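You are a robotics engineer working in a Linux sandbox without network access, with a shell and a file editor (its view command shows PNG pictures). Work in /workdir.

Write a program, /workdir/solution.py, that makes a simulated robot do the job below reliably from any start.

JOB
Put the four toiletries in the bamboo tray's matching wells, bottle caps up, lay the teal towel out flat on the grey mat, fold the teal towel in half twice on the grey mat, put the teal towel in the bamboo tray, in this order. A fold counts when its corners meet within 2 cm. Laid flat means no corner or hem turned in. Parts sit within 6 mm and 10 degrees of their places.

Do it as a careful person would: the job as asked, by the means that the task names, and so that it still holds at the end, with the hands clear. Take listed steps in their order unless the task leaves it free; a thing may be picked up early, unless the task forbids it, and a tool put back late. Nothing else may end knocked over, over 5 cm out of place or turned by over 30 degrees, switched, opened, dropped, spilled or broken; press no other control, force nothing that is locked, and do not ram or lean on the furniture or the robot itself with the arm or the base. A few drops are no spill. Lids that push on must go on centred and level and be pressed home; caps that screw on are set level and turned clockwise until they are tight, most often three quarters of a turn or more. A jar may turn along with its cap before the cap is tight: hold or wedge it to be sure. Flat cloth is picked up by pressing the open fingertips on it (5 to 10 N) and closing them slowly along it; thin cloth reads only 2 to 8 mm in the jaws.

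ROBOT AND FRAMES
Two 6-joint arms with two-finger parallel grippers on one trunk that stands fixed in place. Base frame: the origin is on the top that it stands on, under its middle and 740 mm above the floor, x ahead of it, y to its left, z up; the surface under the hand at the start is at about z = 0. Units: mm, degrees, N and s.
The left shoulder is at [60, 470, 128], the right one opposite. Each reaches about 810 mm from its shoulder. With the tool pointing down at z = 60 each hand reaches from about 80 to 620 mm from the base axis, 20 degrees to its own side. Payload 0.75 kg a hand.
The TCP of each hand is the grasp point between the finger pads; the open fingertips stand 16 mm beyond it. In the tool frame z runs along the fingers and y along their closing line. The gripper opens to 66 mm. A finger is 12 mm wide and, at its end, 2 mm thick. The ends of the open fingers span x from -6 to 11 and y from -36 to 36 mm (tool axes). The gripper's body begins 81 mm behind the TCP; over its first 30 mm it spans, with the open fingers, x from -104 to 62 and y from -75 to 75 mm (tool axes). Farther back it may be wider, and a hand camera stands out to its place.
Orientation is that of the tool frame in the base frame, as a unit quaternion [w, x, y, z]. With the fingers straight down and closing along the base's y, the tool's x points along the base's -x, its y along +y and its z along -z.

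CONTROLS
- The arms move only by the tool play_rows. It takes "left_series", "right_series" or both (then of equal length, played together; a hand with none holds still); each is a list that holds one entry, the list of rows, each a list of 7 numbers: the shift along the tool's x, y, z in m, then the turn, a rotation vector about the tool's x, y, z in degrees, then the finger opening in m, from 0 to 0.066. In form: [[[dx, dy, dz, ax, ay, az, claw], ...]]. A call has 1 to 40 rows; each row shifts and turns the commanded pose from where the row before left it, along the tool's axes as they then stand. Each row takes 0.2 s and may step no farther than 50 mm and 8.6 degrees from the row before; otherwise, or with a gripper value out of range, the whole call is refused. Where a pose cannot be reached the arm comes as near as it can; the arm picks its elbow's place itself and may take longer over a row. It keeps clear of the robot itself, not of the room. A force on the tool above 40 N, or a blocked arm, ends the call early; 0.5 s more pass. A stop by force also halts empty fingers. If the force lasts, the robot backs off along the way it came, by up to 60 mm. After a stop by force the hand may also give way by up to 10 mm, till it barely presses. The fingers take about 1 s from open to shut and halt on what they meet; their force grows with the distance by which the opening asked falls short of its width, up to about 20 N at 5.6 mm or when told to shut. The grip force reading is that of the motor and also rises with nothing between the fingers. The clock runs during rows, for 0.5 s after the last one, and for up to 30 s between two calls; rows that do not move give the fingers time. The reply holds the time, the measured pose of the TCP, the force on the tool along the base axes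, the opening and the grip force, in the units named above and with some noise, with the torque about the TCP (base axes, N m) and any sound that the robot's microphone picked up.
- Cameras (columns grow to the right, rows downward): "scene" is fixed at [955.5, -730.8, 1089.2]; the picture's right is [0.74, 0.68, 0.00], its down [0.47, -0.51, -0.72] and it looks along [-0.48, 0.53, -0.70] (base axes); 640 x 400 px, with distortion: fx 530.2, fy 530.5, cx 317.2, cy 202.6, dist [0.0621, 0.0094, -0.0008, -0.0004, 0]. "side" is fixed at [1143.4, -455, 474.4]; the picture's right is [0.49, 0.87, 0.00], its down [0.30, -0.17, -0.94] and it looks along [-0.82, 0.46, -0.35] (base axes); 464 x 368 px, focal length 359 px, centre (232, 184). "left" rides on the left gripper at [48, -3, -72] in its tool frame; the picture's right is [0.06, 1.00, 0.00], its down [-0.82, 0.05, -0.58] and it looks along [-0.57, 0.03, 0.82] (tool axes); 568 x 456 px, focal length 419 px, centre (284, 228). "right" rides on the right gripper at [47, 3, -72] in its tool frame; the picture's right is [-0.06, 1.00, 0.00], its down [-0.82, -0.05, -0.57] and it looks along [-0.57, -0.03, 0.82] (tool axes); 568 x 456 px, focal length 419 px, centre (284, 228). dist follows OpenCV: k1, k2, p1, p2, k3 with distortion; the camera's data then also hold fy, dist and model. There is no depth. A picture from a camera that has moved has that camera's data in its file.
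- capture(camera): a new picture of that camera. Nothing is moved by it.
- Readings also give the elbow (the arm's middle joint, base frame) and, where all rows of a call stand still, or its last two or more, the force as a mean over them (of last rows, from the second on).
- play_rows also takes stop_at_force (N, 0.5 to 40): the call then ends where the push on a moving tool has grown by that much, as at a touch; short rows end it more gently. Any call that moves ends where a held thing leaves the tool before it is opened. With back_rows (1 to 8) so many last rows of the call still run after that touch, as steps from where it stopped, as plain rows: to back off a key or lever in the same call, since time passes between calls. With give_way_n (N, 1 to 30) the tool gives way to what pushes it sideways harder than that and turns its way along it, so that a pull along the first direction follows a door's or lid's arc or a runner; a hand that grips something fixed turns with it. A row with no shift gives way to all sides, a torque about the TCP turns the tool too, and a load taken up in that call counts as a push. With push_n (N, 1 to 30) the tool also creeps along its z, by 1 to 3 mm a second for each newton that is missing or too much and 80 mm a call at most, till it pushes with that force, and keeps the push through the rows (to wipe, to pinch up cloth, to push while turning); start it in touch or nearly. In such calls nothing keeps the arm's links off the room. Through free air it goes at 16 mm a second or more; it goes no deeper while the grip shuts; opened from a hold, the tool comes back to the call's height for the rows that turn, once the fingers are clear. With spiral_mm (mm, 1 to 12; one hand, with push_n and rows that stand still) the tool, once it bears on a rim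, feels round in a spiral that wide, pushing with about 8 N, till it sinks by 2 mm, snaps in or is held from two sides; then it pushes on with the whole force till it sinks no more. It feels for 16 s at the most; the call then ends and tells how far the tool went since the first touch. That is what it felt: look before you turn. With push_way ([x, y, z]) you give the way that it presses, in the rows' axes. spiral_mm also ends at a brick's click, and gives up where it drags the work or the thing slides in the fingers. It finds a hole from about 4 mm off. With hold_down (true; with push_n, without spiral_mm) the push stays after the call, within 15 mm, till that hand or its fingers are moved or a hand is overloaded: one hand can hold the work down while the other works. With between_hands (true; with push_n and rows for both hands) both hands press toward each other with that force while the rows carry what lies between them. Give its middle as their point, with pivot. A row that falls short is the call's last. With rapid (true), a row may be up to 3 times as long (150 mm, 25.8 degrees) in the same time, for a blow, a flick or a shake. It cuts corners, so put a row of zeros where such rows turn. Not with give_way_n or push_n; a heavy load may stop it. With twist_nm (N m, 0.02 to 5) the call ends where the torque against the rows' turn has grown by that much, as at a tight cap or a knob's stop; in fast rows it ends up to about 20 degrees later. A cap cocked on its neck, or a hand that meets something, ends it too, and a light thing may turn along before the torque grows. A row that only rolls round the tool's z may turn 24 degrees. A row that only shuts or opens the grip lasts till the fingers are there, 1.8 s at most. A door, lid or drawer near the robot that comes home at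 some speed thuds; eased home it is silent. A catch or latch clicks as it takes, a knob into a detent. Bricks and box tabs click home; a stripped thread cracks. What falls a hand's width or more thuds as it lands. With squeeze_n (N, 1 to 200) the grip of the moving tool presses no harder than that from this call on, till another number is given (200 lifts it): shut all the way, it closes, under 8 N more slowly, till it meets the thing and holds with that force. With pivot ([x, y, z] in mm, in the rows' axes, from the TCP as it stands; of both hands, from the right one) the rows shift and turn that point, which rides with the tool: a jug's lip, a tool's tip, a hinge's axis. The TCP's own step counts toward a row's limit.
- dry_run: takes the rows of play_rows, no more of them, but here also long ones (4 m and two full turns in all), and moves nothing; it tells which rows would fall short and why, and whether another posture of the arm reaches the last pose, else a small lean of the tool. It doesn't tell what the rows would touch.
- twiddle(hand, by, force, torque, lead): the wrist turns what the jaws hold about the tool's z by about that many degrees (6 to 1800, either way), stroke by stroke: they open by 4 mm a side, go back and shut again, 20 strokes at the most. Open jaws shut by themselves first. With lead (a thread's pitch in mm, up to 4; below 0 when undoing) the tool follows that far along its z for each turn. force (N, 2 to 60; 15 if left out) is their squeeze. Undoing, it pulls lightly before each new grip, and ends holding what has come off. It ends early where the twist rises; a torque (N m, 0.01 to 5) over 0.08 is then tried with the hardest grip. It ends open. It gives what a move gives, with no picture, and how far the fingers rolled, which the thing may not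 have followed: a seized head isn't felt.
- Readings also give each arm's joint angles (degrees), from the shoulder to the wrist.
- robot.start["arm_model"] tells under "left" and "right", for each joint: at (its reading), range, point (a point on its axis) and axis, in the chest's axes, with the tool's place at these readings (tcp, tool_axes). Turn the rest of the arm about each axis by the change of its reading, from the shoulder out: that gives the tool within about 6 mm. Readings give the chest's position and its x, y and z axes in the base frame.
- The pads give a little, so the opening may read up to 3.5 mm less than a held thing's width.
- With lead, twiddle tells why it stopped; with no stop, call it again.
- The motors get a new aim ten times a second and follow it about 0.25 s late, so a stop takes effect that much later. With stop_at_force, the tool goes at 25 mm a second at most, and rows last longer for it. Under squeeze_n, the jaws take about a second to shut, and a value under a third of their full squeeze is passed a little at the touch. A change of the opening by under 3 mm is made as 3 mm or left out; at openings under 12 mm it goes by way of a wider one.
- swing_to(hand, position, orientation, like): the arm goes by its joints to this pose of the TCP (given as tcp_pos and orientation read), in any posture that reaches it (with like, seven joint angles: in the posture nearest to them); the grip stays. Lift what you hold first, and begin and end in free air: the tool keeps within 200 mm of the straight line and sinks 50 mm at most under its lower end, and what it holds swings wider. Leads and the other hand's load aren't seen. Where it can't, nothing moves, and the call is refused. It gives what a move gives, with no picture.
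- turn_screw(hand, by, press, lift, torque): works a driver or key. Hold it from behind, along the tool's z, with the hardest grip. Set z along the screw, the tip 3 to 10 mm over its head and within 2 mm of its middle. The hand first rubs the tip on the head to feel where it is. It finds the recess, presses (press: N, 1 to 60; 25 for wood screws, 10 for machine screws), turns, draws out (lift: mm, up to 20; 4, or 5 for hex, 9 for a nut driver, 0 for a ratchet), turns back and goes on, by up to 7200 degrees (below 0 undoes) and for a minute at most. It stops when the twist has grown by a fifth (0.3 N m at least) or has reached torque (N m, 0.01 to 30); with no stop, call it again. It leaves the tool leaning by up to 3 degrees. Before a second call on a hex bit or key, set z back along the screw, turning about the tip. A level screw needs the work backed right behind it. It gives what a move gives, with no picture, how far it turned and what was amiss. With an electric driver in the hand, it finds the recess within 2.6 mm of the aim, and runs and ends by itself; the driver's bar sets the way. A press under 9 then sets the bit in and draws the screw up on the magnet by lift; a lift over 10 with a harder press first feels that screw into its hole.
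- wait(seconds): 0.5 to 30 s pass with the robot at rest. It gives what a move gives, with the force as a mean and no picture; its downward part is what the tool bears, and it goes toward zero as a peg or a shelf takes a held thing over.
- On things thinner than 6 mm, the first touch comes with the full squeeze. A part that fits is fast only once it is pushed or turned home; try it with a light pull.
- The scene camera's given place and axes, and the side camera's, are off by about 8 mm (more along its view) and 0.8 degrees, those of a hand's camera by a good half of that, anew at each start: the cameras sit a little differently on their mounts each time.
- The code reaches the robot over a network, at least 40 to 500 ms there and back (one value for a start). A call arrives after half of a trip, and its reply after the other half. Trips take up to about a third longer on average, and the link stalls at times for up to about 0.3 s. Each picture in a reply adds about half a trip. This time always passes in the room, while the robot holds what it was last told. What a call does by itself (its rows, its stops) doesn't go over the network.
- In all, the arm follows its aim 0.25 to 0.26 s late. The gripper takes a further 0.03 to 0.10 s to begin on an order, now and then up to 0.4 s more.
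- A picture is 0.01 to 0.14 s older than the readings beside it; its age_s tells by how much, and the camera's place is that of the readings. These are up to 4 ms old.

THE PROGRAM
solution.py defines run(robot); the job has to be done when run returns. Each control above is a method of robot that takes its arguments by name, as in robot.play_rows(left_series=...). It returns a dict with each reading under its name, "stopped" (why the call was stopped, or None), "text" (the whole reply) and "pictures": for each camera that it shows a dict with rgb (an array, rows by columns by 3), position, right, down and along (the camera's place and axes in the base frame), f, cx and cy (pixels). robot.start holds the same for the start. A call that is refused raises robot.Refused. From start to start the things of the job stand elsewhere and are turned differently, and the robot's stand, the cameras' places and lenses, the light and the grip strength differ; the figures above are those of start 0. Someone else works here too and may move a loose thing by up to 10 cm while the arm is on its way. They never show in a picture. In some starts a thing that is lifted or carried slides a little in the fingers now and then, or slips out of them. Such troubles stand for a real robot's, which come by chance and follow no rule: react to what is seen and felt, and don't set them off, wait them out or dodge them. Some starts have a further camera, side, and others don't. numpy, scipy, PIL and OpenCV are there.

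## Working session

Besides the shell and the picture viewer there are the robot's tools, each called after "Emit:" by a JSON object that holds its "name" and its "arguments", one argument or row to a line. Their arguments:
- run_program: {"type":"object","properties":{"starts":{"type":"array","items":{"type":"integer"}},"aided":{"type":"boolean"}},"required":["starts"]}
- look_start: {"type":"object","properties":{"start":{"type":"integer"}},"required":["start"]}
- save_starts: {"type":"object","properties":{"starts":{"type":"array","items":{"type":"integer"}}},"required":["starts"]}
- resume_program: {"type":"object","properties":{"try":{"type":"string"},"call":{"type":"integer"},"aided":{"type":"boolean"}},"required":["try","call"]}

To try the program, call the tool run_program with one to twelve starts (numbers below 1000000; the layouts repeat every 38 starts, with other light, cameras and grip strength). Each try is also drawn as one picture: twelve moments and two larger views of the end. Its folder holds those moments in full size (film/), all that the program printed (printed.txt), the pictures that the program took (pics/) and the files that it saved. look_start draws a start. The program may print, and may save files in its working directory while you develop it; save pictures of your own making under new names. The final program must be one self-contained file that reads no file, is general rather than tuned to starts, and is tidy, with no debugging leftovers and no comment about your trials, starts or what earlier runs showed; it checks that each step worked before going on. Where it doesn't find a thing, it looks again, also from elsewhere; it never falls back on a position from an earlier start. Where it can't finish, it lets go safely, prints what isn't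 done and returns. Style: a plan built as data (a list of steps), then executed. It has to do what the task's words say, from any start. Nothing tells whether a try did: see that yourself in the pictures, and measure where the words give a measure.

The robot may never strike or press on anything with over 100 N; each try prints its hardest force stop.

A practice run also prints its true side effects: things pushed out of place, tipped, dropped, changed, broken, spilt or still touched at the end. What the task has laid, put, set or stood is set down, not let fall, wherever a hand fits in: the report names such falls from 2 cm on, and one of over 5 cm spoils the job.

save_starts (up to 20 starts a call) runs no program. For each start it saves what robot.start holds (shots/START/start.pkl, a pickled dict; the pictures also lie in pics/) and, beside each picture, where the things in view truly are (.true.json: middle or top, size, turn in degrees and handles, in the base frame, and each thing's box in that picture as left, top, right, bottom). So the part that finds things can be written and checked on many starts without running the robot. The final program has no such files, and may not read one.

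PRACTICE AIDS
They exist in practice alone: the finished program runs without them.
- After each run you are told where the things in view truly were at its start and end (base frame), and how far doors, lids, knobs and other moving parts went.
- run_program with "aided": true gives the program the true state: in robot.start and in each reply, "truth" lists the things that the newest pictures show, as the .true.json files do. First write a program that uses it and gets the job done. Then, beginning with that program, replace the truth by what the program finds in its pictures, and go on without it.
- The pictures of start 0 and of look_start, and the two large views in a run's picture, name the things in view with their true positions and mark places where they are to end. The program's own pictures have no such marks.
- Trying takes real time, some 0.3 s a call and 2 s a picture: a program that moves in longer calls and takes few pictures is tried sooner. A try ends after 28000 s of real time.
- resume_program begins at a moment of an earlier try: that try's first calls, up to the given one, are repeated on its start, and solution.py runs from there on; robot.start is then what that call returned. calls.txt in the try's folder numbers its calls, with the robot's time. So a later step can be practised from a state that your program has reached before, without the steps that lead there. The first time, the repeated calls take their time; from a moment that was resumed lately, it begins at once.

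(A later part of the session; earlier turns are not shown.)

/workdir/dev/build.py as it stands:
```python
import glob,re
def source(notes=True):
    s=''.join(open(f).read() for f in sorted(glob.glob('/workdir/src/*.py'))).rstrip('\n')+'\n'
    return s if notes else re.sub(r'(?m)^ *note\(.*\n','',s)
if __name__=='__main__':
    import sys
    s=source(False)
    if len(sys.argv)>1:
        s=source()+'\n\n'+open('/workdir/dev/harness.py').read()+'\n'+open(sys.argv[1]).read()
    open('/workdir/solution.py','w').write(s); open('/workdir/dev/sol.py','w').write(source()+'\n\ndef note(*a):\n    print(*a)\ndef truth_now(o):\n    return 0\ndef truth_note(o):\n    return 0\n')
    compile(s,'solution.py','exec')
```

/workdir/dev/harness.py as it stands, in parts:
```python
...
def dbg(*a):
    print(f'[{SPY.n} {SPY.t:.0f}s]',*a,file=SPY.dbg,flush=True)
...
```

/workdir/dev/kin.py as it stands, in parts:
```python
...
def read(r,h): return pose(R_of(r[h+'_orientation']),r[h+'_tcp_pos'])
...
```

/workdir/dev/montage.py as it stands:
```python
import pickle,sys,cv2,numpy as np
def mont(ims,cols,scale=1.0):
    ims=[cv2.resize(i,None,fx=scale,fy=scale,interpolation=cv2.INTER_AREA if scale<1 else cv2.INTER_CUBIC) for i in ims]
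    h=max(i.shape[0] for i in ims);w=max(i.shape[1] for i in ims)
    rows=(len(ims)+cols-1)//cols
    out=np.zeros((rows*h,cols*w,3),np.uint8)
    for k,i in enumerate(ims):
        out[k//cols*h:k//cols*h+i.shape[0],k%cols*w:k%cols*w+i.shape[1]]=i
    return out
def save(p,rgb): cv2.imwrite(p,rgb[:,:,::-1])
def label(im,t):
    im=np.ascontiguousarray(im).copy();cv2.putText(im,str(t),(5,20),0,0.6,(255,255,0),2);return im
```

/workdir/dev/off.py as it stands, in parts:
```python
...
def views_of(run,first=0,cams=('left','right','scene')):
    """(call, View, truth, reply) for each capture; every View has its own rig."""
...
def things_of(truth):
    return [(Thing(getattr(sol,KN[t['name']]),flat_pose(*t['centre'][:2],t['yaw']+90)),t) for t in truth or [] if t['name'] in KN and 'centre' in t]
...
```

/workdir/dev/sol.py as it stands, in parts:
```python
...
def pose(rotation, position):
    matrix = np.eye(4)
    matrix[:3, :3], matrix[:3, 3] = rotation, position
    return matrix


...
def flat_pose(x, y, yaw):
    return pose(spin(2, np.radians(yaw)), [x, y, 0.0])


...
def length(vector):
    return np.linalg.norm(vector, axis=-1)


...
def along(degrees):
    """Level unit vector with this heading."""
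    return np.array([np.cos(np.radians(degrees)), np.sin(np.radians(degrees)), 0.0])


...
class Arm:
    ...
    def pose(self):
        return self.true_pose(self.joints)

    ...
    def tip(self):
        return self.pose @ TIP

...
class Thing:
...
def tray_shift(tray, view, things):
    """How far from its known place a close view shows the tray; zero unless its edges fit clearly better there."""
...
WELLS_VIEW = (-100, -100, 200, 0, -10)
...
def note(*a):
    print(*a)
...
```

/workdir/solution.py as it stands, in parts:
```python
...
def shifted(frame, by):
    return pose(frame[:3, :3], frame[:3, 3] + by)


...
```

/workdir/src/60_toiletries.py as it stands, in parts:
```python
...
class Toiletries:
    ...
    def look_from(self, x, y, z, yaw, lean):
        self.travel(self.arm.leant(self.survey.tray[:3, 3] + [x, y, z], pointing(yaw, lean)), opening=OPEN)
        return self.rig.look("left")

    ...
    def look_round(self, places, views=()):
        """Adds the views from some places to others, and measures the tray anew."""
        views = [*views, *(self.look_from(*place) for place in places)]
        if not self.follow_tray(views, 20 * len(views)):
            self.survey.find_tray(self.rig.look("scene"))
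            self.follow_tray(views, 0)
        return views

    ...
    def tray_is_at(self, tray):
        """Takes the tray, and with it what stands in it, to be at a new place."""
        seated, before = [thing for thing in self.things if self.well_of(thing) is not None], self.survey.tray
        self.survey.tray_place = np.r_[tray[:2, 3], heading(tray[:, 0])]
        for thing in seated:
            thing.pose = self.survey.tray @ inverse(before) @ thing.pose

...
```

```bash
cd /workdir && grep -n "look_round\|WELLS_VIEW\|follow_tray" src/*.py; grep -h "follow" runs/050_start15/dbg.txt; python3 - <<'E'
p='src/60_toiletries.py'; s=open(p).read()
s=s.replace('''        views = [*views, *(self.look_from(*place) for place in places)]
        if not''','''        views = [*views, *(self.look_from(*place) for place in places)]
        self.tray_is_at(shifted(self.survey.tray, tray_shift(self.survey.tray, views[0], self.things)))
        if not''')
open(p,'w').write(s)
E
python3 dev/build.py; cp sol_v3.py solution.py; sed -n '/def pack/,/def is_packed/p' src/85_towel.py; sed -n '/def is_packed/,$p' src/85_towel.py
```

```text
src/60_toiletries.py:6:WELLS_VIEW = (-100, -100, 200, 0, -10)
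src/60_toiletries.py:7:SEARCH_VIEWS = [[WELLS_VIEW, (70, -130, 220, 0, 10), (70, -10, 220, 0, 10), (70, 70, 220, 35, 8), (20, 100, 220, 85, 5)],
src/60_toiletries.py:93:    def look_round(self, places, views=()):
src/60_toiletries.py:96:        if not self.follow_tray(views, 20 * len(views)):
src/60_toiletries.py:98:            self.follow_tray(views, 0)
src/60_toiletries.py:105:            views = self.look_round(places, views)
src/60_toiletries.py:151:    def follow_tray(self, views, enough):
src/60_toiletries.py:389:        self.follow_tray([view], 30)
src/85_towel.py:232:        self.toiletries.look_round([WELLS_VIEW, BAY_VIEW])
[36 46s] follow [0.1 0.4] 585
[57 76s] follow [-0.3 -0.5] 23
[80 108s] follow [0.5 1.2] 89
[90 122s] follow [ 0.5 -0.8] 374
[151 200s] follow [9.5 3.1] 155
[164 227s] follow [  0.1 -13.5] 371
[225 312s] follow [ 0.3 -9.3] 378
[238 336s] follow [ 0. -0.] 860
[259 366s] follow [0.1 0.3] 111
[280 400s] follow [-0.1 -0.3] 33
    def pack(self):
        """Hangs the folded towel by its open end and lays it down in the tray's bay, the fold first."""
        self.toiletries.look_round([WELLS_VIEW, BAY_VIEW])
        self.views = []
        outline = self.outline_to_act_on(2 * LAYER)
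        near_right, far_right, far_left, near_left = outline.quad()[0]
        inward = unit(near_right.point + far_right.point - near_left.point - far_left.point)
        pinch = hem_pinch(outline.hem(near_left, far_left.point - near_left.point, 28)[0], inward, 4)
        lying = flat_pose(*near_left.point[:2], heading(inward)) @ flat_pose(102, 70, 0)
        pinch.later = [(carry(frame, [x, y, z]), heading(-frame[:3, 1]), frame[:3, :3] @ [slant, -tilt, 0])
                       for frame, way in ((lying, HANG_UP), (self.bay, LAY_DOWN)) for x, y, z, tilt, slant in way]
        if not self.hands.can_take({"left": pinch}):
            self.open_up()
            raise Failed("the folded towel lay out of reach")
        self.hands.take({"left": pinch}, layers=4)
        self.hands.lead({"left": pinch.later[:5]}, speed=100)
        self.rig.robot.wait(seconds=0.5)
        note("hanging", truth_now(self.rig))
        self.hands.lead({"left": pinch.later[5:]}, speed=70)
        note("held", truth_now(self.rig))
        self.hands.let_go(["left"], 50, -15 * self.bay[:3, 0])
        self.views = self.look() + [self.toiletries.look_from(*BAY_VIEW)]
    def is_packed(self):
        outline = self.outline(TRAY_FLOOR + 2 * LAYER)
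        note("setback in tray", outline.setback(outline.quad()[0][0], 30), outline.lies_within(self.bay, np.add(TOWEL_BAY_SIZE, 10))) if outline.middle[1] > self.survey.mat_place[1] + 250 else 0
        return (outline.lies_within(self.bay, np.add(TOWEL_BAY_SIZE, 10)) and outline.is_oblong((168, 228), (120, 168), 20, 32)
                and outline.setback(outline.quad()[0][0], 30) < MOST_SETBACK)

    # ------------------------------------------------------------ laying it flat

    def open_up(self):
        """Makes the most promising move that the hands can reach toward laying the towel flat on the mat."""
        outline = self.outline_to_act_on()
        if outline.open > self.widest + (0.03 if outline.open > 0.85 else 0.08):
            self.widest, self.spreads = outline.open, []
        moves = [move for _, move in sorted([*self.by_long_edge(outline), *self.by_diagonal(outline)], key=lambda pair: -pair[0])]
        moves += [*self.by_corner(outline), *self.by_fetching(outline)]
        move = next((move for most in (2, 4) for move in moves if self.failures(move) < most and self.hands.can_take(move.pinches)), None)
        if move is None:
            raise Failed("the towel is out of reach")
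        note("MOVE", f"spread{move.way}" if move.way else "diagonal" if len(move.pinches) == 2 else "draw" if "right" in move.pinches else "fetch")
        self.failed.append(move)
        self.hands.hang_and_lay(move)
        self.last, self.failed = move, []
        self.widest, self.spreads = (self.widest, self.spreads + [move.way]) if move.way else (0, [])

    def failures(self, move):
        """How often the same move has just failed."""
        return sum(all(length(pinch.point - other.pinches[hand].point) < 25 for hand, pinch in move.pinches.items())
                   for other in self.failed if other.pinches.keys() == move.pinches.keys())

    def by_long_edge(self, outline):
        """Moves, with their promise, that hang the towel up by an uncovered long edge and spread it on the mat."""
        after_diagonal = len(self.last.pinches) == 2 and not self.last.way
        for left, right in itertools.permutations([corner for corner in outline.corners() if corner.angle < 128], 2):
            chord = left.point - right.point
            square = [corner.square and (corner.edges @ unit(way * chord)).max() > 0.88 for corner, way in ((left, -1), (right, 1))]
            if not ((315 if outline.open > 0.7 else 365) < length(chord) < 440 and chord[1] > 0 and any(square)):
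                continue
            if all(square) and length(chord) < 375:
                square = [abs(a.angle - 90) < abs(b.angle - 90) for a, b in ((left, right), (right, left))]
            move, share = self.spread(outline, (left, right), square), outline.edge_share(left.point, right.point)
            note("edge", left.point[:2], right.point[:2], [round(c.angle) for c in (left, right)], [int(f) for f in square], move.way, share)
            if share > (0.5 if after_diagonal else 0.7) and self.spreads.count(move.way) < (3 if outline.open > 0.88 else 1):
                odd = abs(length(chord) - TOWEL_SIZE[1]) / 200 + min(abs(corner.angle - 90) for corner in (left, right)) / 40
                yield share + 0.3 * sum(square) - 0.3 * (move.way == self.last.way) - odd, move

    def spread(self, outline, corners, square):
        """The move that spreads the towel by the edge between a left and a right corner, away from the robot (way 1) or toward it."""
        leftward, missing = unit(corners[0].point - corners[1].point), TOWEL_SIZE[1] - length(corners[0].point - corners[1].point)
        way = int(np.sign(np.cross(leftward, outline.middle - corners[0].point)[2]))
        slack = np.clip(missing, 0, 15) * (missing < 45)
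        x, y = self.survey.mat_place[:2]
        end = x - 10 + way * (TOWEL_SIZE[0] / 2 - 20)
        start = min(end - way * 340, 560)
        path = [(350, 310, 0), (start, 300, 0), (start + 10 * way, 262, 0), (end - 60 * way, 35, 15), (end, 8, 20)]
        pinches = {}
        for hand, corner, free, other in zip(HANDS, corners, square, square[::-1]):
            if free or outline.open > 0.68:
                pinch, yaw = hem_pinch(*outline.hem(corner, -SIDE[hand] * leftward, 22 if free else 50), 1), 90 * way
            else:
                pinch, yaw = corner_pinch(corner), SIDE[hand] * (90 - 45 * way)
            inset = SIDE[hand] * (corner.point - pinch.point) @ leftward + (missing - slack) * (0.5 if free == other else other)
            pinch.later = [([x, y + SIDE[hand] * (TOWEL_SIZE[1] / 2 - inset), z], yaw, [0, way * tilt, 0]) for x, z, tilt in path]
            pinches[hand] = pinch
        return Move(pinches, way, shake=outline.open < 0.88)

    def by_diagonal(self, outline):
        """Moves, with their promise, that hang the drawn-out towel up by two opposite corners, so that the other two come to lie free."""
        y = self.survey.mat_place[1] - 50
        for left, right in itertools.permutations(outline.corners(), 2):
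            chord = left.point - right.point
            if length(chord) > 455 and chord[1] > 0 and len(self.last.pinches) < 2:
                apart = min(length(chord), length(TOWEL_SIZE)) - CORNER_INSET * (right.inward - left.inward) @ unit(chord) - 4
                path = [(300, 300), (160, 300), (450, 40), (500, 12)]
                pinches = {hand: corner_pinch(corner, [([x, y + SIDE[hand] * apart / 2, z], SIDE[hand] * 90) for x, z in path])
                           for hand, corner in zip(HANDS, (left, right))}
                yield length(chord) / 380 - 0.5 * (outline.open > 0.68), Move(pinches)

    def by_corner(self, outline):
        """Moves that hang the towel from one corner and draw it out at full length, so that a true corner trails."""
        def promise(corner):
            drawn = length(corner.point - DRAW_OUT[-1][0]) if len(self.last.pinches) == 1 else 0
            return 0.15 * drawn - abs(corner.angle - 85) - 3 * corner.blunt

        corners = sorted(outline.corners(widest=160), key=promise, reverse=True)
        choosy = len(self.failed) < 2
        moves = [Move({"right": tip_pinch(corner, DRAW_OUT)}, most_gap=7 if choosy else OPEN) for corner in corners]
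        return sorted(moves, key=lambda move: choosy and self.failures(move))

    def by_fetching(self, outline):
        """Moves that lift the towel over the toiletries onto the mat. Held near its middle, it hangs the least far down."""
        for point in sorted([outline.middle, *(outline.middle + outline.points[::20]) / 2], key=outline.depth, reverse=True):
            later = [(spot, 0) for spot in [at_height(point, FETCH[0][2]), *self.survey.mat[:3, 3] + FETCH]]
            yield Move({"left": Pinch(at_height(point, TRAY_FLOOR + 3 * LAYER), 0, 56.0, play=(0, -45, 45, 90), later=later)})

    # ------------------------------------------------------------ folding and packing

    def arc(self, start, end, pinch, heights):
        """Stations over which a hem is turned over from start to end, with the fingers pointing ever more back at the fold."""
        across = np.cross(unit(at_height(end - start, 0)), UP)
        turned = wrapped(heading(across) - pinch.yaw)
        return [(at_height(start + share * (end - start), z), pinch.yaw + share * turned, pinch.tilt, -tilt * across) for share, z, tilt in heights]

    def fold_along(self):
        """Lays the far long edge on the near one, with a hand at either end. Pinching drags the towel a little, so they look again on the way."""
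        near_right, far_right, far_left, near_left = (corner.point for corner in self.outline_to_act_on().quad()[0])
        leftward = unit(far_left + near_left - far_right - near_right)
        inward = np.cross(UP, leftward)
        pinches = {"left": hem_pinch(far_left - 20 * leftward, inward, 1), "right": hem_pinch(far_right + 20 * leftward, inward, 1)}

        corners = {}

        def aim(hand, corner):
            corners[hand], end = corner, corner + (8 - 20 * SIDE[hand]) * leftward - SHORT_OF_CORNER[hand] * inward
            pinches[hand].later = self.arc(pinches[hand].point, end, pinches[hand], FIRST_ARC)

        for hand, near in zip(HANDS, (near_left, near_right)):
            corner = (near_left + near_right + SIDE[hand] * TOWEL_SIZE[1] * leftward) / 2
            aim(hand, corner + ((near - corner) @ inward - 17) * inward)
        self.hands.take(pinches)
        outward = {hand: -SIDE[hand] * 12 * inward for hand in HANDS}  # a lean that brings the near corner into the hand's view
        self.hands.lead({hand: pinch.later[:-2] + [(*pinch.later[-2], outward[hand])] for hand, pinch in pinches.items()}, speed=100)
        for hand in HANDS:
            aim(hand, Outline([self.rig.look(hand)]).corner_near(corners[hand]))
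            note("near", hand, corners[hand][:2], tw() and np.array(tw()["own_corners"]).astype(int).tolist())
        self.hands.lead({hand: pinch.later[-1:] for hand, pinch in pinches.items()}, speed=60)
        note("held", truth_now(self.rig), *[self.arms[hand].tip[:3, 3] for hand in HANDS])
        self.hands.let_go(HANDS, 40, 15 * inward)
        near_right, _, _, near_left = self.outline(LAYER).quad()[0]
        self.overshoot = max((near.point - corners[hand]) @ inward for hand, near in zip(HANDS, (near_left, near_right)))
        note("overshoot", *[(near.point - corners[hand]) @ inward for hand, near in zip(HANDS, (near_left, near_right))])

    def fold_across(self):
        """Draws the strip to the right, till its left end is within the right hand's reach, and lays its right end on that."""
        near_right, _, _, near_left = (corner.point for corner in self.outline_to_act_on(LAYER).quad()[0])
        inward = unit(near_left - near_right)
        aside = 68 * np.cross(inward, UP)
        pinch = hem_pinch(near_right + aside, inward, 2)
        drawn = max(20, near_left[1] - 60) * inward
        start = at_height(pinch.point - drawn, 25)
        pinch.later = self.arc(start, near_left - drawn + aside - 48 * inward, pinch, SECOND_ARC)
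        self.hands.take({"right": pinch}, layers=2)
        self.hands.lead({"right": [(start, pinch.yaw, pinch.tilt)]}, speed=80)
        near_left = self.outline_to_act_on(LAYER).farthest(inward - unit(aside))
        self.hands.travel({}, {})
        inward = unit(at_height(near_left + aside - start, 0))
        stations = self.arc(start, near_left + 70 * np.cross(inward, UP) - 31 * inward, pinch, SECOND_ARC)
        self.hands.lead({"right": stations[:-1]}, speed=100)
        self.hands.lead({"right": stations[-1:]}, speed=60)
        note("held", truth_now(self.rig), self.arms["right"].tip[:3, 3], near_left)
        self.hands.let_go(["right"], 44, 18 * inward)
        self.overshoot = length(self.outline(2 * LAYER).quad()[0][3].point - near_left)
        note("overshoot", self.overshoot)

    def pack(self):
        """Hangs the folded towel by its open end and lays it down in the tray's bay, the fold first."""
        self.toiletries.look_round([WELLS_VIEW, BAY_VIEW])
        self.views = []
        outline = self.outline_to_act_on(2 * LAYER)
        near_right, far_right, far_left, near_left = outline.quad()[0]
        inward = unit(near_right.point + far_right.point - near_left.point - far_left.point)
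        pinch = hem_pinch(outline.hem(near_left, far_left.point - near_left.point, 28)[0], inward, 4)
        lying = flat_pose(*near_left.point[:2], heading(inward)) @ flat_pose(102, 70, 0)
        pinch.later = [(carry(frame, [x, y, z]), heading(-frame[:3, 1]), frame[:3, :3] @ [slant, -tilt, 0])
                       for frame, way in ((lying, HANG_UP), (self.bay, LAY_DOWN)) for x, y, z, tilt, slant in way]
        if not self.hands.can_take({"left": pinch}):
            self.open_up()
            raise Failed("the folded towel lay out of reach")
        self.hands.take({"left": pinch}, layers=4)
        self.hands.lead({"left": pinch.later[:5]}, speed=100)
        self.rig.robot.wait(seconds=0.5)
        note("hanging", truth_now(self.rig))
        self.hands.lead({"left": pinch.later[5:]}, speed=70)
        note("held", truth_now(self.rig))
        self.hands.let_go(["left"], 50, -15 * self.bay[:3, 0])
        self.views = self.look() + [self.toiletries.look_from(*BAY_VIEW)]
```

```bash
cd /workdir && cat > dev/chk_strayed3.py <<'E'
import sys,re,time; sys.path.insert(0,'/workdir/dev')
from off import *
rng=np.random.default_rng(1); false=n=0; res=[]
for run in sys.argv[1:]:
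    try: d=pickle.load(open(run+'/cal.pkl','rb'))
    except Exception: continue
    tray=flat_pose(*d['tray'])
    for i,v,t,r in views_of(run,22,('left',)):
        if length(v.arm.tip[:3,3]-tray[:3,3]-WELLS_VIEW[:3])>15: continue
        T=[]
        for th,tt in things_of(t):
            th.pose[2,3]=tt['centre'][2]-th.kind.size[2]/2; T.append(th)
        for things in (T,[]):
            a=tray_shift(tray,v,things); n+=1; false+=a.any()
            if a.any(): print('FALSE',run,i,a)
        for m in (10,20,35):
            s=m*along(rng.uniform(0,360)); f=tray_shift(shifted(tray,s),v,[Thing(th.kind,shifted(th.pose,s)) for th in T])
            res.append((m,f.any(),length(f+s)))
print(n,'views',false,'false',len(res),'found',sum(r[1] for r in res),'missed',[r[0] for r in res if not r[1]],'errors>3',[round(r[2]) for r in res if r[1] and r[2]>3])
E
(timeout 550 python3 dev/chk_strayed3.py runs/039_* runs/033_start1* > /tmp/s1.txt 2>&1 & timeout 550 python3 dev/chk_strayed3.py runs/035_* runs/033_start[02-9]*  > /tmp/s2.txt 2>&1; wait); cat /tmp/s1.txt /tmp/s2.txt
```

```text
100 views 0 false 150 found 143 missed [10, 10, 20, 20, 10, 10, 10] errors>3 []
140 views 0 false 210 found 200 missed [10, 10, 10, 10, 10, 10, 20, 10, 20, 10] errors>3 []
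```

```bash
cd /workdir && python3 dev/build.py && python3 dev/lint.py && timeout 300 python3 dev/fake.py runs/029_start24 | grep -c " ok"; cp solution.py sol_v4.py; rm -rf src_v4; cp -r src src_v4; diff sol_v3.py solution.py; grep -c "note(\|dbg(\|open(" solution.py
```

```text
undefined set()
2126 lines
10
208,209c208,209
<     def track(self, poses):
<         """Readings along a way through poses: the fingertips go straight where they can, the tool turns as the joints do."""
---
>     def track(self, poses, count=12):
>         """Readings along a way, so many to each of its poses: the fingertips go straight where they can, the tool turns as the joints do."""
215c215
<             shares = np.linspace(0, 1, 13)[1:]
---
>             shares = np.linspace(0, 1, count + 1)[1:]
981,982c981,982
<     covered = view.cover([carry(thing.pose, thing.outline()) for thing in known])
<     mask = cv2.morphologyEx((view.paint[colour] & ~view.fingers & ~covered).astype(np.uint8), cv2.MORPH_OPEN, np.ones((3, 3)))
---
>     hidden = view.fingers | view.cover([carry(thing.pose, thing.outline()) for thing in known])
>     mask = cv2.morphologyEx((view.paint[colour] & ~hidden).astype(np.uint8), cv2.MORPH_OPEN, np.ones((3, 3)))
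1002a1003,1018
> def covered(view, things):
>     """True where the fingers or the things hide what lies behind them."""
>     return view.fingers | view.cover([carry(thing.pose, points) for thing in things for points, _ in thing.kind.parts])
> 
> 
> def tray_shift(tray, view, things):
>     """How far from its known place a close view shows the tray; zero unless its edges fit clearly better there."""
>     steps, edges, hidden = np.linspace(-45, 45, 61), CLOSE_TRAY_EDGES.moved(tray), covered(view, things)
>     shifts = np.stack(np.meshgrid(steps, steps, [0]), axis=-1).reshape(-1, 3)
>     sides = [view.project(edges.points + side * edges.outward + shifts[:, None]) for side in (-1.2, 1.2)]
>     seen = np.all([view.inside(pixels) & ~view.at(hidden, pixels) for pixels in sides], axis=0)
>     inner, outer = (Colour(*(view.at(image, pixels) for image in (view.light, view.yellow, view.red))) for pixels in sides)
>     counts = np.sum(well_border(inner, outer) & seen, axis=1)
>     return shifts[counts.argmax()] * (counts.max() > 1.5 * counts[length(shifts) < 5].max() + 24)
> 
> 
1005c1021
<     hidden = [view.fingers | view.cover([carry(thing.pose, points) for thing in things for points, _ in thing.kind.parts]) for view in views]
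---
>     hidden = [covered(view, things) for view in views]
1031a1048
> WAY_ROOM, LEAST_WAY_ROOM, WAY_CHECKS = 13.0, 9.0, 60
1078c1095
<         """Takes the hand to a pose by the first way that is clear: straight or round by the towel's bay, low or high."""
---
>         """Takes the hand to a pose by the clearest way: straight or round by the towel's bay, and high only if no low way has room."""
1087c1104
<                 bay = at_height(carry(tray, [30, 25, 0]), min((tool @ TIP)[2, 3] for tool in ends))
---
>                 bay = at_height(carry(tray, [10, 25, 0]), min((tool @ TIP)[2, 3] for tool in ends))
1089c1106
<                 room = min(clearance(carry(arm.true_pose(joints), points), self.others(load), tray) for joints in arm.track(way)[12:])
---
>                 track = arm.track(way, WAY_CHECKS)[WAY_CHECKS:]
1092,1093c1109,1112
<             ways.append((room, way))
<             if room >= 8:
---
>             room = min(clearance(carry(arm.true_pose(joints), points), self.others(load), tray) for joints in track)
>             enough = WAY_ROOM if height == heights[0] else LEAST_WAY_ROOM
>             ways.append((min(room, enough), way))
>             if room >= enough:
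1112a1132
>         self.tray_is_at(shifted(self.survey.tray, tray_shift(self.survey.tray, views[0], self.things)))
1168c1188
<         """Measures the tray anew, and with it what stands in it, if the views show enough of its edges."""
---
>         """Measures the tray anew if the views show enough of its edges."""
1171,1174c1191
<             seated, before = [thing for thing in self.things if self.well_of(thing) is not None], self.survey.tray
<             self.survey.tray_place = np.r_[tray[:2, 3], heading(tray[:, 0])]
<             for thing in seated:
<                 thing.pose = self.survey.tray @ inverse(before) @ thing.pose
---
>             self.tray_is_at(tray)
1176a1194,1200
>     def tray_is_at(self, tray):
>         """Takes the tray, and with it what stands in it, to be at a new place."""
>         seated, before = [thing for thing in self.things if self.well_of(thing) is not None], self.survey.tray
>         self.survey.tray_place = np.r_[tray[:2, 3], heading(tray[:, 0])]
>         for thing in seated:
>             thing.pose = self.survey.tray @ inverse(before) @ thing.pose
> 
1340a1365,1377
>     def bring_over_well(self, transfer, held):
>         """Carries the held thing to over its well, and after the tray if that has been moved meanwhile."""
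>         for _ in range(3):
>             self.carry_to(transfer, held, TRAY_RIM + 20)
>             view = self.rig.look("left")
>             held = self.measure_hold(transfer.thing, held, view)
>             shift = tray_shift(self.survey.tray, view, self.things)
>             if not shift.any():
>                 break
>             self.tray_is_at(shifted(self.survey.tray, shift))
>             self.stale = True
>         return held
> 
1356c1393
<         self.carry_to(transfer, held, TRAY_RIM + 20)
---
>         held = self.bring_over_well(transfer, held)
0
```

Emit:
{"name": "run_program", "arguments": {
  "starts": [1072,1073,1074,1075,1076,1077,1078,1079,1080,1081,1082,1083]
}}

```text
start 1072: the program ran to its end; ended at 567 s after 310 calls; force stops 0; side effects: none; picture: runs/051_start1072/film.png
truly, at the start (base frame, mm): boxed soap middle [591.0, 198.0, 11.0], turned 161.0 degrees; toothpaste carton middle [559.0, 296.0, 38.0], turned 75.0 degrees; little shampoo bottle middle [634.0, 280.0, 39.0], turned 179.0 degrees; little shampoo bottle middle [554.0, 366.0, 39.0], turned 87.0 degrees; teal towel middle [484.0, -451.0, 21.0], its own corners [[511.0, -483.0, 3.0], [427.0, -553.0, 16.0], [446.0, -323.0, 3.0], [613.0, -423.0, 3.0]], 32% lying open; grey mat top [435.0, -80.0, 0.0], turned 90.0 degrees; bamboo tray top [388.0, 341.0, 6.0], turned 90.0 degrees; bamboo tray middle [388.0, 310.0, 12.0], turned 90.0 degrees
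truly, at the end (base frame, mm): boxed soap middle [472.0, 207.0, 31.0], turned 90.0 degrees; toothpaste carton middle [397.0, 209.0, 44.0], turned 90.0 degrees; little shampoo bottle middle [344.0, 209.0, 45.0], turned 164.0 degrees; little shampoo bottle middle [286.0, 208.0, 45.0], turned 72.0 degrees; teal towel middle [391.0, 343.0, 20.0], its own corners [[297.0, 273.0, 9.0], [291.0, 273.0, 13.0], [291.0, 279.0, 19.0], [296.0, 277.0, 33.0]], 25% lying open; grey mat top [435.0, -80.0, 0.0], turned 90.0 degrees; bamboo tray top [388.0, 341.0, 6.0], turned 90.0 degrees; bamboo tray middle [388.0, 310.0, 12.0], turned 90.0 degrees
done: find the mat and the tray
done: put the toiletries in their wells
done: lay the towel out flat on the mat
done: fold the towel in half
done: fold the towel in half again
done: put the towel in the tray
done: leave the toiletries in their wells
the job is done

start 1073: the program ran to its end; ended at 1019 s after 526 calls; force stops 0; side effects: none; picture: runs/051_start1073/film.png
truly, at the start (base frame, mm): boxed soap middle [537.0, 223.0, 11.0], turned -68.0 degrees; toothpaste carton middle [520.0, 398.0, 38.0], turned 166.0 degrees; little shampoo bottle middle [433.0, 551.0, 39.0], turned -137.0 degrees; little shampoo bottle middle [557.0, 465.0, 39.0], turned -144.0 degrees; teal towel middle [429.0, -360.0, 22.0], its own corners [[443.0, -400.0, 3.0], [343.0, -438.0, 13.0], [443.0, -230.0, 3.0], [545.0, -376.0, 4.0]], 30% lying open; grey mat top [385.0, -30.0, 0.0], turned 90.0 degrees; bamboo tray top [338.0, 391.0, 6.0], turned 90.0 degrees; bamboo tray middle [338.0, 360.0, 12.0], turned 90.0 degrees
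truly, at the end (base frame, mm): boxed soap middle [421.0, 259.0, 27.0], turned -90.0 degrees; toothpaste carton middle [347.0, 259.0, 44.0], turned 90.0 degrees; little shampoo bottle middle [294.0, 258.0, 45.0], turned -138.0 degrees; little shampoo bottle middle [236.0, 257.0, 45.0], turned 170.0 degrees; teal towel middle [336.0, 395.0, 22.0], its own corners [[255.0, 316.0, 37.0], [242.0, 325.0, 25.0], [249.0, 317.0, 13.0], [247.0, 322.0, 9.0]], 24% lying open; grey mat top [385.0, -30.0, 0.0], turned 90.0 degrees; bamboo tray top [338.0, 391.0, 6.0], turned 90.0 degrees; bamboo tray middle [338.0, 360.0, 12.0], turned 90.0 degrees
done: find the mat and the tray
done: put the toiletries in their wells
lay the towel out flat on the mat: the fingers hold more than one layer
done: lay the towel out flat on the mat
done: fold the towel in half
done: fold the towel in half again
to do again: fold the towel in half again
to do again: fold the towel in half
to do again: lay the towel out flat on the mat
lay the towel out flat on the mat: the fingers hold more than one layer
lay the towel out flat on the mat: the fingers hold more than one layer
done: lay the towel out flat on the mat
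done: fold the towel in half
done: fold the towel in half again
done: put the towel in the tray
done: leave the toiletries in their wells
the job is done

start 1074: the program ran to its end; ended at 519 s after 315 calls; force stops 1, the hardest at 40 N; side effects: none; picture: runs/051_start1074/film.png
truly, at the start (base frame, mm): boxed soap middle [518.0, 402.0, 11.0], turned 2.0 degrees; toothpaste carton middle [553.0, 293.0, 38.0], turned 72.0 degrees; little shampoo bottle middle [466.0, 529.0, 39.0], turned -1.0 degrees; little shampoo bottle middle [528.0, 565.0, 39.0], turned -25.0 degrees; teal towel middle [429.0, -368.0, 22.0], its own corners [[458.0, -401.0, 3.0], [375.0, -468.0, 11.0], [402.0, -242.0, 3.0], [545.0, -331.0, 4.0]], 31% lying open; grey mat top [385.0, -30.0, 0.0], turned 90.0 degrees; bamboo tray top [338.0, 391.0, 6.0], turned 90.0 degrees; bamboo tray middle [338.0, 360.0, 12.0], turned 90.0 degrees
truly, at the end (base frame, mm): boxed soap middle [422.0, 258.0, 27.0], turned -90.0 degrees; toothpaste carton middle [347.0, 260.0, 44.0], turned 90.0 degrees; little shampoo bottle middle [237.0, 258.0, 45.0], turned -76.0 degrees; little shampoo bottle middle [293.0, 258.0, 45.0], turned -115.0 degrees; teal towel middle [334.0, 392.0, 22.0], its own corners [[242.0, 319.0, 9.0], [236.0, 324.0, 13.0], [238.0, 320.0, 20.0], [248.0, 318.0, 31.0]], 24% lying open; grey mat top [385.0, -30.0, 0.0], turned 90.0 degrees; bamboo tray top [338.0, 391.0, 6.0], turned 90.0 degrees; bamboo tray middle [338.0, 360.0, 12.0], turned 90.0 degrees
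done: find the mat and the tray
done: put the toiletries in their wells
lay the towel out flat on the mat: stopped in row 5 (right hand): the force on the tool passed its limit at 40 N (the readings are from after the stop); the commanded pose is now the measured one
done: lay the towel out flat on the mat
done: fold the towel in half
done: fold the towel in half again
done: put the towel in the tray
done: leave the toiletries in their wells
the job is done

start 1075: the program ran to its end; ended at 538 s after 288 calls; force stops 0; side effects: none; picture: runs/051_start1075/film.png
truly, at the start (base frame, mm): boxed soap middle [573.0, 194.0, 11.0], turned 26.0 degrees; toothpaste carton middle [541.0, 486.0, 38.0], turned 141.0 degrees; little shampoo bottle middle [556.0, 293.0, 39.0], turned -102.0 degrees; little shampoo bottle middle [620.0, 361.0, 39.0], turned 45.0 degrees; teal towel middle [402.0, -459.0, 22.0], its own corners [[429.0, -487.0, 3.0], [353.0, -562.0, 14.0], [361.0, -335.0, 3.0], [542.0, -417.0, 3.0]], 31% lying open; grey mat top [435.0, -80.0, 0.0], turned 90.0 degrees; bamboo tray top [388.0, 341.0, 6.0], turned 90.0 degrees; bamboo tray middle [388.0, 310.0, 12.0], turned 90.0 degrees
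truly, at the end (base frame, mm): boxed soap middle [472.0, 209.0, 27.0], turned -90.0 degrees; toothpaste carton middle [397.0, 208.0, 44.0], turned 90.0 degrees; little shampoo bottle middle [287.0, 208.0, 45.0], turned -117.0 degrees; little shampoo bottle middle [343.0, 208.0, 45.0], turned 14.0 degrees; teal towel middle [389.0, 344.0, 21.0], its own corners [[300.0, 272.0, 9.0], [293.0, 271.0, 12.0], [290.0, 276.0, 17.0], [295.0, 278.0, 29.0]], 25% lying open; grey mat top [435.0, -80.0, 0.0], turned 90.0 degrees; bamboo tray top [388.0, 341.0, 6.0], turned 90.0 degrees; bamboo tray middle [388.0, 310.0, 12.0], turned 90.0 degrees
done: find the mat and the tray
done: put the toiletries in their wells
done: lay the towel out flat on the mat
done: fold the towel in half
done: fold the towel in half again
done: put the towel in the tray
done: leave the toiletries in their wells
the job is done

start 1076: the program ran to its end; ended at 572 s after 340 calls; force stops 1, the hardest at 40 N; side effects: none; picture: runs/051_start1076/film.png
truly, at the start (base frame, mm): boxed soap middle [522.0, 299.0, 11.0], turned -1.0 degrees; toothpaste carton middle [570.0, 363.0, 38.0], turned 164.0 degrees; little shampoo bottle middle [579.0, 417.0, 39.0], turned -163.0 degrees; little shampoo bottle middle [509.0, 385.0, 39.0], turned -173.0 degrees; teal towel middle [328.0, -377.0, 20.0], its own corners [[341.0, -417.0, 3.0], [249.0, -453.0, 5.0], [346.0, -240.0, 3.0], [463.0, -390.0, 3.0]], 32% lying open; grey mat top [385.0, -30.0, 0.0], turned 90.0 degrees; bamboo tray top [338.0, 391.0, 6.0], turned 90.0 degrees; bamboo tray middle [338.0, 360.0, 12.0], turned 90.0 degrees
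truly, at the end (base frame, mm): boxed soap middle [423.0, 258.0, 27.0], turned -90.0 degrees; toothpaste carton middle [345.0, 259.0, 44.0], turned 90.0 degrees; little shampoo bottle middle [294.0, 259.0, 45.0], turned 122.0 degrees; little shampoo bottle middle [235.0, 259.0, 45.0], turned 112.0 degrees; teal towel middle [337.0, 395.0, 21.0], its own corners [[240.0, 325.0, 9.0], [234.0, 327.0, 13.0], [245.0, 321.0, 22.0], [248.0, 325.0, 32.0]], 25% lying open; grey mat top [385.0, -30.0, 0.0], turned 90.0 degrees; bamboo tray top [338.0, 391.0, 6.0], turned 90.0 degrees; bamboo tray middle [338.0, 360.0, 12.0], turned 90.0 degrees
done: find the mat and the tray
done: put the toiletries in their wells
lay the towel out flat on the mat: stopped in row 4 (right hand): the force on the tool passed its limit at 40 N (the readings are from after the stop); the commanded pose is now the measured one
lay the towel out flat on the mat: stopped in row 3 (right hand): the held thing left the tool; the commanded pose is now the measured one
done: lay the towel out flat on the mat
done: fold the towel in half
done: fold the towel in half again
done: put the towel in the tray
done: leave the toiletries in their wells
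the job is done

start 1077: the program ran to its end; ended at 634 s after 305 calls; force stops 0; side effects: none; picture: runs/051_start1077/film.png
truly, at the start (base frame, mm): boxed soap middle [555.0, 222.0, 11.0], turned -180.0 degrees; toothpaste carton middle [534.0, 308.0, 38.0], turned -19.0 degrees; little shampoo bottle middle [551.0, 422.0, 39.0], turned -107.0 degrees; little shampoo bottle middle [561.0, 492.0, 39.0], turned 123.0 degrees; teal towel middle [414.0, -422.0, 20.0], its own corners [[439.0, -445.0, 2.0], [372.0, -528.0, 14.0], [358.0, -302.0, 3.0], [548.0, -373.0, 3.0]], 33% lying open; grey mat top [385.0, -30.0, 0.0], turned 90.0 degrees; bamboo tray top [338.0, 391.0, 6.0], turned 90.0 degrees; bamboo tray middle [338.0, 360.0, 12.0], turned 90.0 degrees
truly, at the end (base frame, mm): boxed soap middle [421.0, 258.0, 27.0], turned 90.0 degrees; toothpaste carton middle [348.0, 259.0, 44.0], turned -90.0 degrees; little shampoo bottle middle [237.0, 260.0, 45.0], turned -136.0 degrees; little shampoo bottle middle [294.0, 259.0, 45.0], turned 108.0 degrees; teal towel middle [339.0, 390.0, 20.0], its own corners [[241.0, 319.0, 9.0], [238.0, 319.0, 14.0], [240.0, 320.0, 20.0], [248.0, 322.0, 32.0]], 25% lying open; grey mat top [385.0, -30.0, 0.0], turned 90.0 degrees; bamboo tray top [338.0, 391.0, 6.0], turned 90.0 degrees; bamboo tray middle [338.0, 360.0, 12.0], turned 90.0 degrees
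done: find the mat and the tray
done: put the toiletries in their wells
done: lay the towel out flat on the mat
done: fold the towel in half
done: fold the towel in half again
done: put the towel in the tray
done: leave the toiletries in their wells
the job is done

start 1078: the program ran to its end; ended at 716 s after 342 calls; force stops 0; side effects: none; picture: runs/051_start1078/film.png
truly, at the start (base frame, mm): boxed soap middle [548.0, 263.0, 11.0], turned -179.0 degrees; toothpaste carton middle [512.0, 335.0, 38.0], turned -106.0 degrees; little shampoo bottle middle [569.0, 342.0, 39.0], turned -5.0 degrees; little shampoo bottle middle [540.0, 421.0, 39.0], turned -162.0 degrees; teal towel middle [420.0, -324.0, 20.0], its own corners [[441.0, -356.0, 2.0], [377.0, -429.0, 8.0], [354.0, -182.0, 3.0], [546.0, -299.0, 3.0]], 33% lying open; grey mat top [385.0, -30.0, 0.0], turned 90.0 degrees; bamboo tray top [338.0, 391.0, 6.0], turned 90.0 degrees; bamboo tray middle [338.0, 360.0, 12.0], turned 90.0 degrees
truly, at the end (base frame, mm): boxed soap middle [422.0, 258.0, 27.0], turned 90.0 degrees; toothpaste carton middle [347.0, 258.0, 44.0], turned -90.0 degrees; little shampoo bottle middle [238.0, 258.0, 45.0], turned -35.0 degrees; little shampoo bottle middle [294.0, 259.0, 45.0], turned 153.0 degrees; teal towel middle [337.0, 394.0, 21.0], its own corners [[246.0, 314.0, 27.0], [242.0, 321.0, 13.0], [237.0, 336.0, 14.0], [239.0, 325.0, 9.0]], 26% lying open; grey mat top [385.0, -30.0, 0.0], turned 90.0 degrees; bamboo tray top [338.0, 391.0, 6.0], turned 90.0 degrees; bamboo tray middle [338.0, 360.0, 12.0], turned 90.0 degrees
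done: find the mat and the tray
done: put the toiletries in their wells
done: lay the towel out flat on the mat
done: fold the towel in half
done: fold the towel in half again
done: put the towel in the tray
done: leave the toiletries in their wells
the job is done

start 1079: the program ran to its end; ended at 532 s after 302 calls; force stops 0; side effects: none; picture: runs/051_start1079/film.png
truly, at the start (base frame, mm): boxed soap middle [558.0, 245.0, 11.0], turned 129.0 degrees; toothpaste carton middle [535.0, 377.0, 38.0], turned -65.0 degrees; little shampoo bottle middle [541.0, 574.0, 39.0], turned -134.0 degrees; little shampoo bottle middle [551.0, 453.0, 39.0], turned -52.0 degrees; teal towel middle [368.0, -375.0, 20.0], its own corners [[407.0, -400.0, 3.0], [326.0, -482.0, 14.0], [319.0, -255.0, 3.0], [500.0, -320.0, 3.0]], 32% lying open; grey mat top [385.0, -30.0, 0.0], turned 90.0 degrees; bamboo tray top [338.0, 391.0, 6.0], turned 90.0 degrees; bamboo tray middle [338.0, 360.0, 12.0], turned 90.0 degrees
truly, at the end (base frame, mm): boxed soap middle [423.0, 258.0, 27.0], turned 90.0 degrees; toothpaste carton middle [347.0, 259.0, 44.0], turned -90.0 degrees; little shampoo bottle middle [293.0, 258.0, 45.0], turned 137.0 degrees; little shampoo bottle middle [235.0, 259.0, 45.0], turned -97.0 degrees; teal towel middle [336.0, 388.0, 23.0], its own corners [[244.0, 315.0, 9.0], [238.0, 316.0, 13.0], [246.0, 314.0, 22.0], [248.0, 313.0, 30.0]], 24% lying open; grey mat top [385.0, -30.0, 0.0], turned 90.0 degrees; bamboo tray top [338.0, 391.0, 6.0], turned 90.0 degrees; bamboo tray middle [338.0, 360.0, 12.0], turned 90.0 degrees
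done: find the mat and the tray
done: put the toiletries in their wells
done: lay the towel out flat on the mat
done: fold the towel in half
done: fold the towel in half again
done: put the towel in the tray
done: leave the toiletries in their wells
the job is done

start 1080: the program ran to its end; ended at 521 s after 289 calls; force stops 0; side effects: none; picture: runs/051_start1080/film.png
truly, at the start (base frame, mm): boxed soap middle [571.0, 288.0, 11.0], turned -166.0 degrees; toothpaste carton middle [597.0, 462.0, 38.0], turned -74.0 degrees; little shampoo bottle middle [620.0, 177.0, 39.0], turned 121.0 degrees; little shampoo bottle middle [561.0, 383.0, 39.0], turned 68.0 degrees; teal towel middle [479.0, -379.0, 20.0], its own corners [[504.0, -406.0, 3.0], [422.0, -474.0, 7.0], [441.0, -225.0, 3.0], [621.0, -367.0, 3.0]], 32% lying open; grey mat top [435.0, -30.0, 0.0], turned 90.0 degrees; bamboo tray top [388.0, 391.0, 6.0], turned 90.0 degrees; bamboo tray middle [388.0, 360.0, 12.0], turned 90.0 degrees
truly, at the end (base frame, mm): boxed soap middle [472.0, 259.0, 27.0], turned 90.0 degrees; toothpaste carton middle [397.0, 260.0, 44.0], turned -90.0 degrees; little shampoo bottle middle [343.0, 258.0, 45.0], turned 135.0 degrees; little shampoo bottle middle [287.0, 258.0, 45.0], turned 23.0 degrees; teal towel middle [388.0, 393.0, 20.0], its own corners [[289.0, 323.0, 9.0], [284.0, 327.0, 12.0], [287.0, 323.0, 21.0], [296.0, 325.0, 31.0]], 25% lying open; grey mat top [435.0, -30.0, 0.0], turned 90.0 degrees; bamboo tray top [388.0, 391.0, 6.0], turned 90.0 degrees; bamboo tray middle [388.0, 360.0, 12.0], turned 90.0 degrees
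done: find the mat and the tray
done: put the toiletries in their wells
done: lay the towel out flat on the mat
done: fold the towel in half
done: fold the towel in half again
done: put the towel in the tray
done: leave the toiletries in their wells
the job is done

start 1081: the program ran to its end; ended at 864 s after 468 calls; force stops 0; side effects: none; picture: runs/051_start1081/film.png
truly, at the start (base frame, mm): boxed soap middle [573.0, 166.0, 11.0], turned 67.0 degrees; toothpaste carton middle [598.0, 327.0, 38.0], turned -10.0 degrees; little shampoo bottle middle [593.0, 430.0, 39.0], turned -84.0 degrees; little shampoo bottle middle [615.0, 261.0, 39.0], turned -2.0 degrees; teal towel middle [383.0, -447.0, 20.0], its own corners [[409.0, -480.0, 3.0], [339.0, -554.0, 7.0], [323.0, -324.0, 3.0], [531.0, -405.0, 3.0]], 36% lying open; grey mat top [435.0, -80.0, 0.0], turned 90.0 degrees; bamboo tray top [388.0, 341.0, 6.0], turned 90.0 degrees; bamboo tray middle [388.0, 310.0, 12.0], turned 90.0 degrees
truly, at the end (base frame, mm): boxed soap middle [472.0, 205.0, 27.0], turned -91.0 degrees; toothpaste carton middle [397.0, 205.0, 44.0], turned -90.0 degrees; little shampoo bottle middle [344.0, 206.0, 45.0], turned -115.0 degrees; little shampoo bottle middle [287.0, 206.0, 45.0], turned -33.0 degrees; teal towel middle [391.0, 341.0, 21.0], its own corners [[294.0, 273.0, 20.0], [295.0, 274.0, 26.0], [290.0, 275.0, 9.0], [286.0, 275.0, 15.0]], 24% lying open; grey mat top [435.0, -80.0, 0.0], turned 90.0 degrees; bamboo tray top [391.0, 337.0, 6.0], turned 89.0 degrees; bamboo tray middle [390.0, 306.0, 12.0], turned 89.0 degrees
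done: find the mat and the tray
done: put the toiletries in their wells
lay the towel out flat on the mat: the fingers hold more than one layer
lay the towel out flat on the mat: the fingers hold more than one layer
done: lay the towel out flat on the mat
done: fold the towel in half
done: fold the towel in half again
done: put the towel in the tray
done: leave the toiletries in their wells
the job is done

start 1082: the program ran to its end; ended at 611 s after 345 calls; force stops 0; side effects: none; picture: runs/051_start1082/film.png
truly, at the start (base frame, mm): boxed soap middle [590.0, 323.0, 11.0], turned -71.0 degrees; toothpaste carton middle [564.0, 557.0, 38.0], turned -123.0 degrees; little shampoo bottle middle [568.0, 424.0, 39.0], turned 43.0 degrees; little shampoo bottle middle [627.0, 421.0, 39.0], turned -91.0 degrees; teal towel middle [460.0, -328.0, 20.0], its own corners [[494.0, -359.0, 3.0], [412.0, -432.0, 10.0], [410.0, -202.0, 3.0], [600.0, -278.0, 3.0]], 33% lying open; grey mat top [435.0, 20.0, 0.0], turned 90.0 degrees; bamboo tray top [388.0, 441.0, 6.0], turned 90.0 degrees; bamboo tray middle [388.0, 410.0, 12.0], turned 90.0 degrees
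truly, at the end (base frame, mm): boxed soap middle [473.0, 308.0, 27.0], turned -90.0 degrees; toothpaste carton middle [396.0, 308.0, 44.0], turned -90.0 degrees; little shampoo bottle middle [286.0, 308.0, 45.0], turned 43.0 degrees; little shampoo bottle middle [344.0, 309.0, 45.0], turned -119.0 degrees; teal towel middle [393.0, 444.0, 21.0], its own corners [[296.0, 372.0, 20.0], [297.0, 378.0, 27.0], [294.0, 375.0, 9.0], [295.0, 376.0, 15.0]], 25% lying open; grey mat top [435.0, 20.0, 0.0], turned 90.0 degrees; bamboo tray top [388.0, 441.0, 6.0], turned 90.0 degrees; bamboo tray middle [388.0, 410.0, 12.0], turned 90.0 degrees
done: find the mat and the tray
done: put the toiletries in their wells
done: lay the towel out flat on the mat
done: fold the towel in half
done: fold the towel in half again
done: put the towel in the tray
done: leave the toiletries in their wells
the job is done

start 1083: the program ran to its end; ended at 625 s after 307 calls; force stops 0; side effects: none; picture: runs/051_start1083/film.png
truly, at the start (base frame, mm): boxed soap middle [538.0, 274.0, 11.0], turned -163.0 degrees; toothpaste carton middle [549.0, 423.0, 38.0], turned -18.0 degrees; little shampoo bottle middle [559.0, 560.0, 39.0], turned -107.0 degrees; little shampoo bottle middle [378.0, 626.0, 39.0], turned 42.0 degrees; teal towel middle [346.0, -261.0, 19.0], its own corners [[379.0, -282.0, 2.0], [318.0, -373.0, 10.0], [296.0, -141.0, 3.0], [473.0, -186.0, 3.0]], 33% lying open; grey mat top [385.0, 20.0, 0.0], turned 90.0 degrees; bamboo tray top [338.0, 441.0, 6.0], turned 90.0 degrees; bamboo tray middle [338.0, 410.0, 12.0], turned 90.0 degrees
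truly, at the end (base frame, mm): boxed soap middle [422.0, 308.0, 27.0], turned -90.0 degrees; toothpaste carton middle [347.0, 310.0, 44.0], turned -90.0 degrees; little shampoo bottle middle [237.0, 309.0, 45.0], turned -122.0 degrees; little shampoo bottle middle [294.0, 308.0, 45.0], turned -45.0 degrees; teal towel middle [336.0, 442.0, 20.0], its own corners [[237.0, 376.0, 9.0], [231.0, 381.0, 11.0], [233.0, 372.0, 18.0], [244.0, 370.0, 31.0]], 25% lying open; grey mat top [385.0, 20.0, 0.0], turned 90.0 degrees; bamboo tray top [338.0, 441.0, 6.0], turned 90.0 degrees; bamboo tray middle [338.0, 410.0, 12.0], turned 90.0 degrees
done: find the mat and the tray
put the toiletries in their wells: the fingers did not close on the soap
done: put the toiletries in their wells
done: lay the towel out flat on the mat
done: fold the towel in half
done: fold the towel in half again
done: put the towel in the tray
done: leave the toiletries in their wells
the job is done
```

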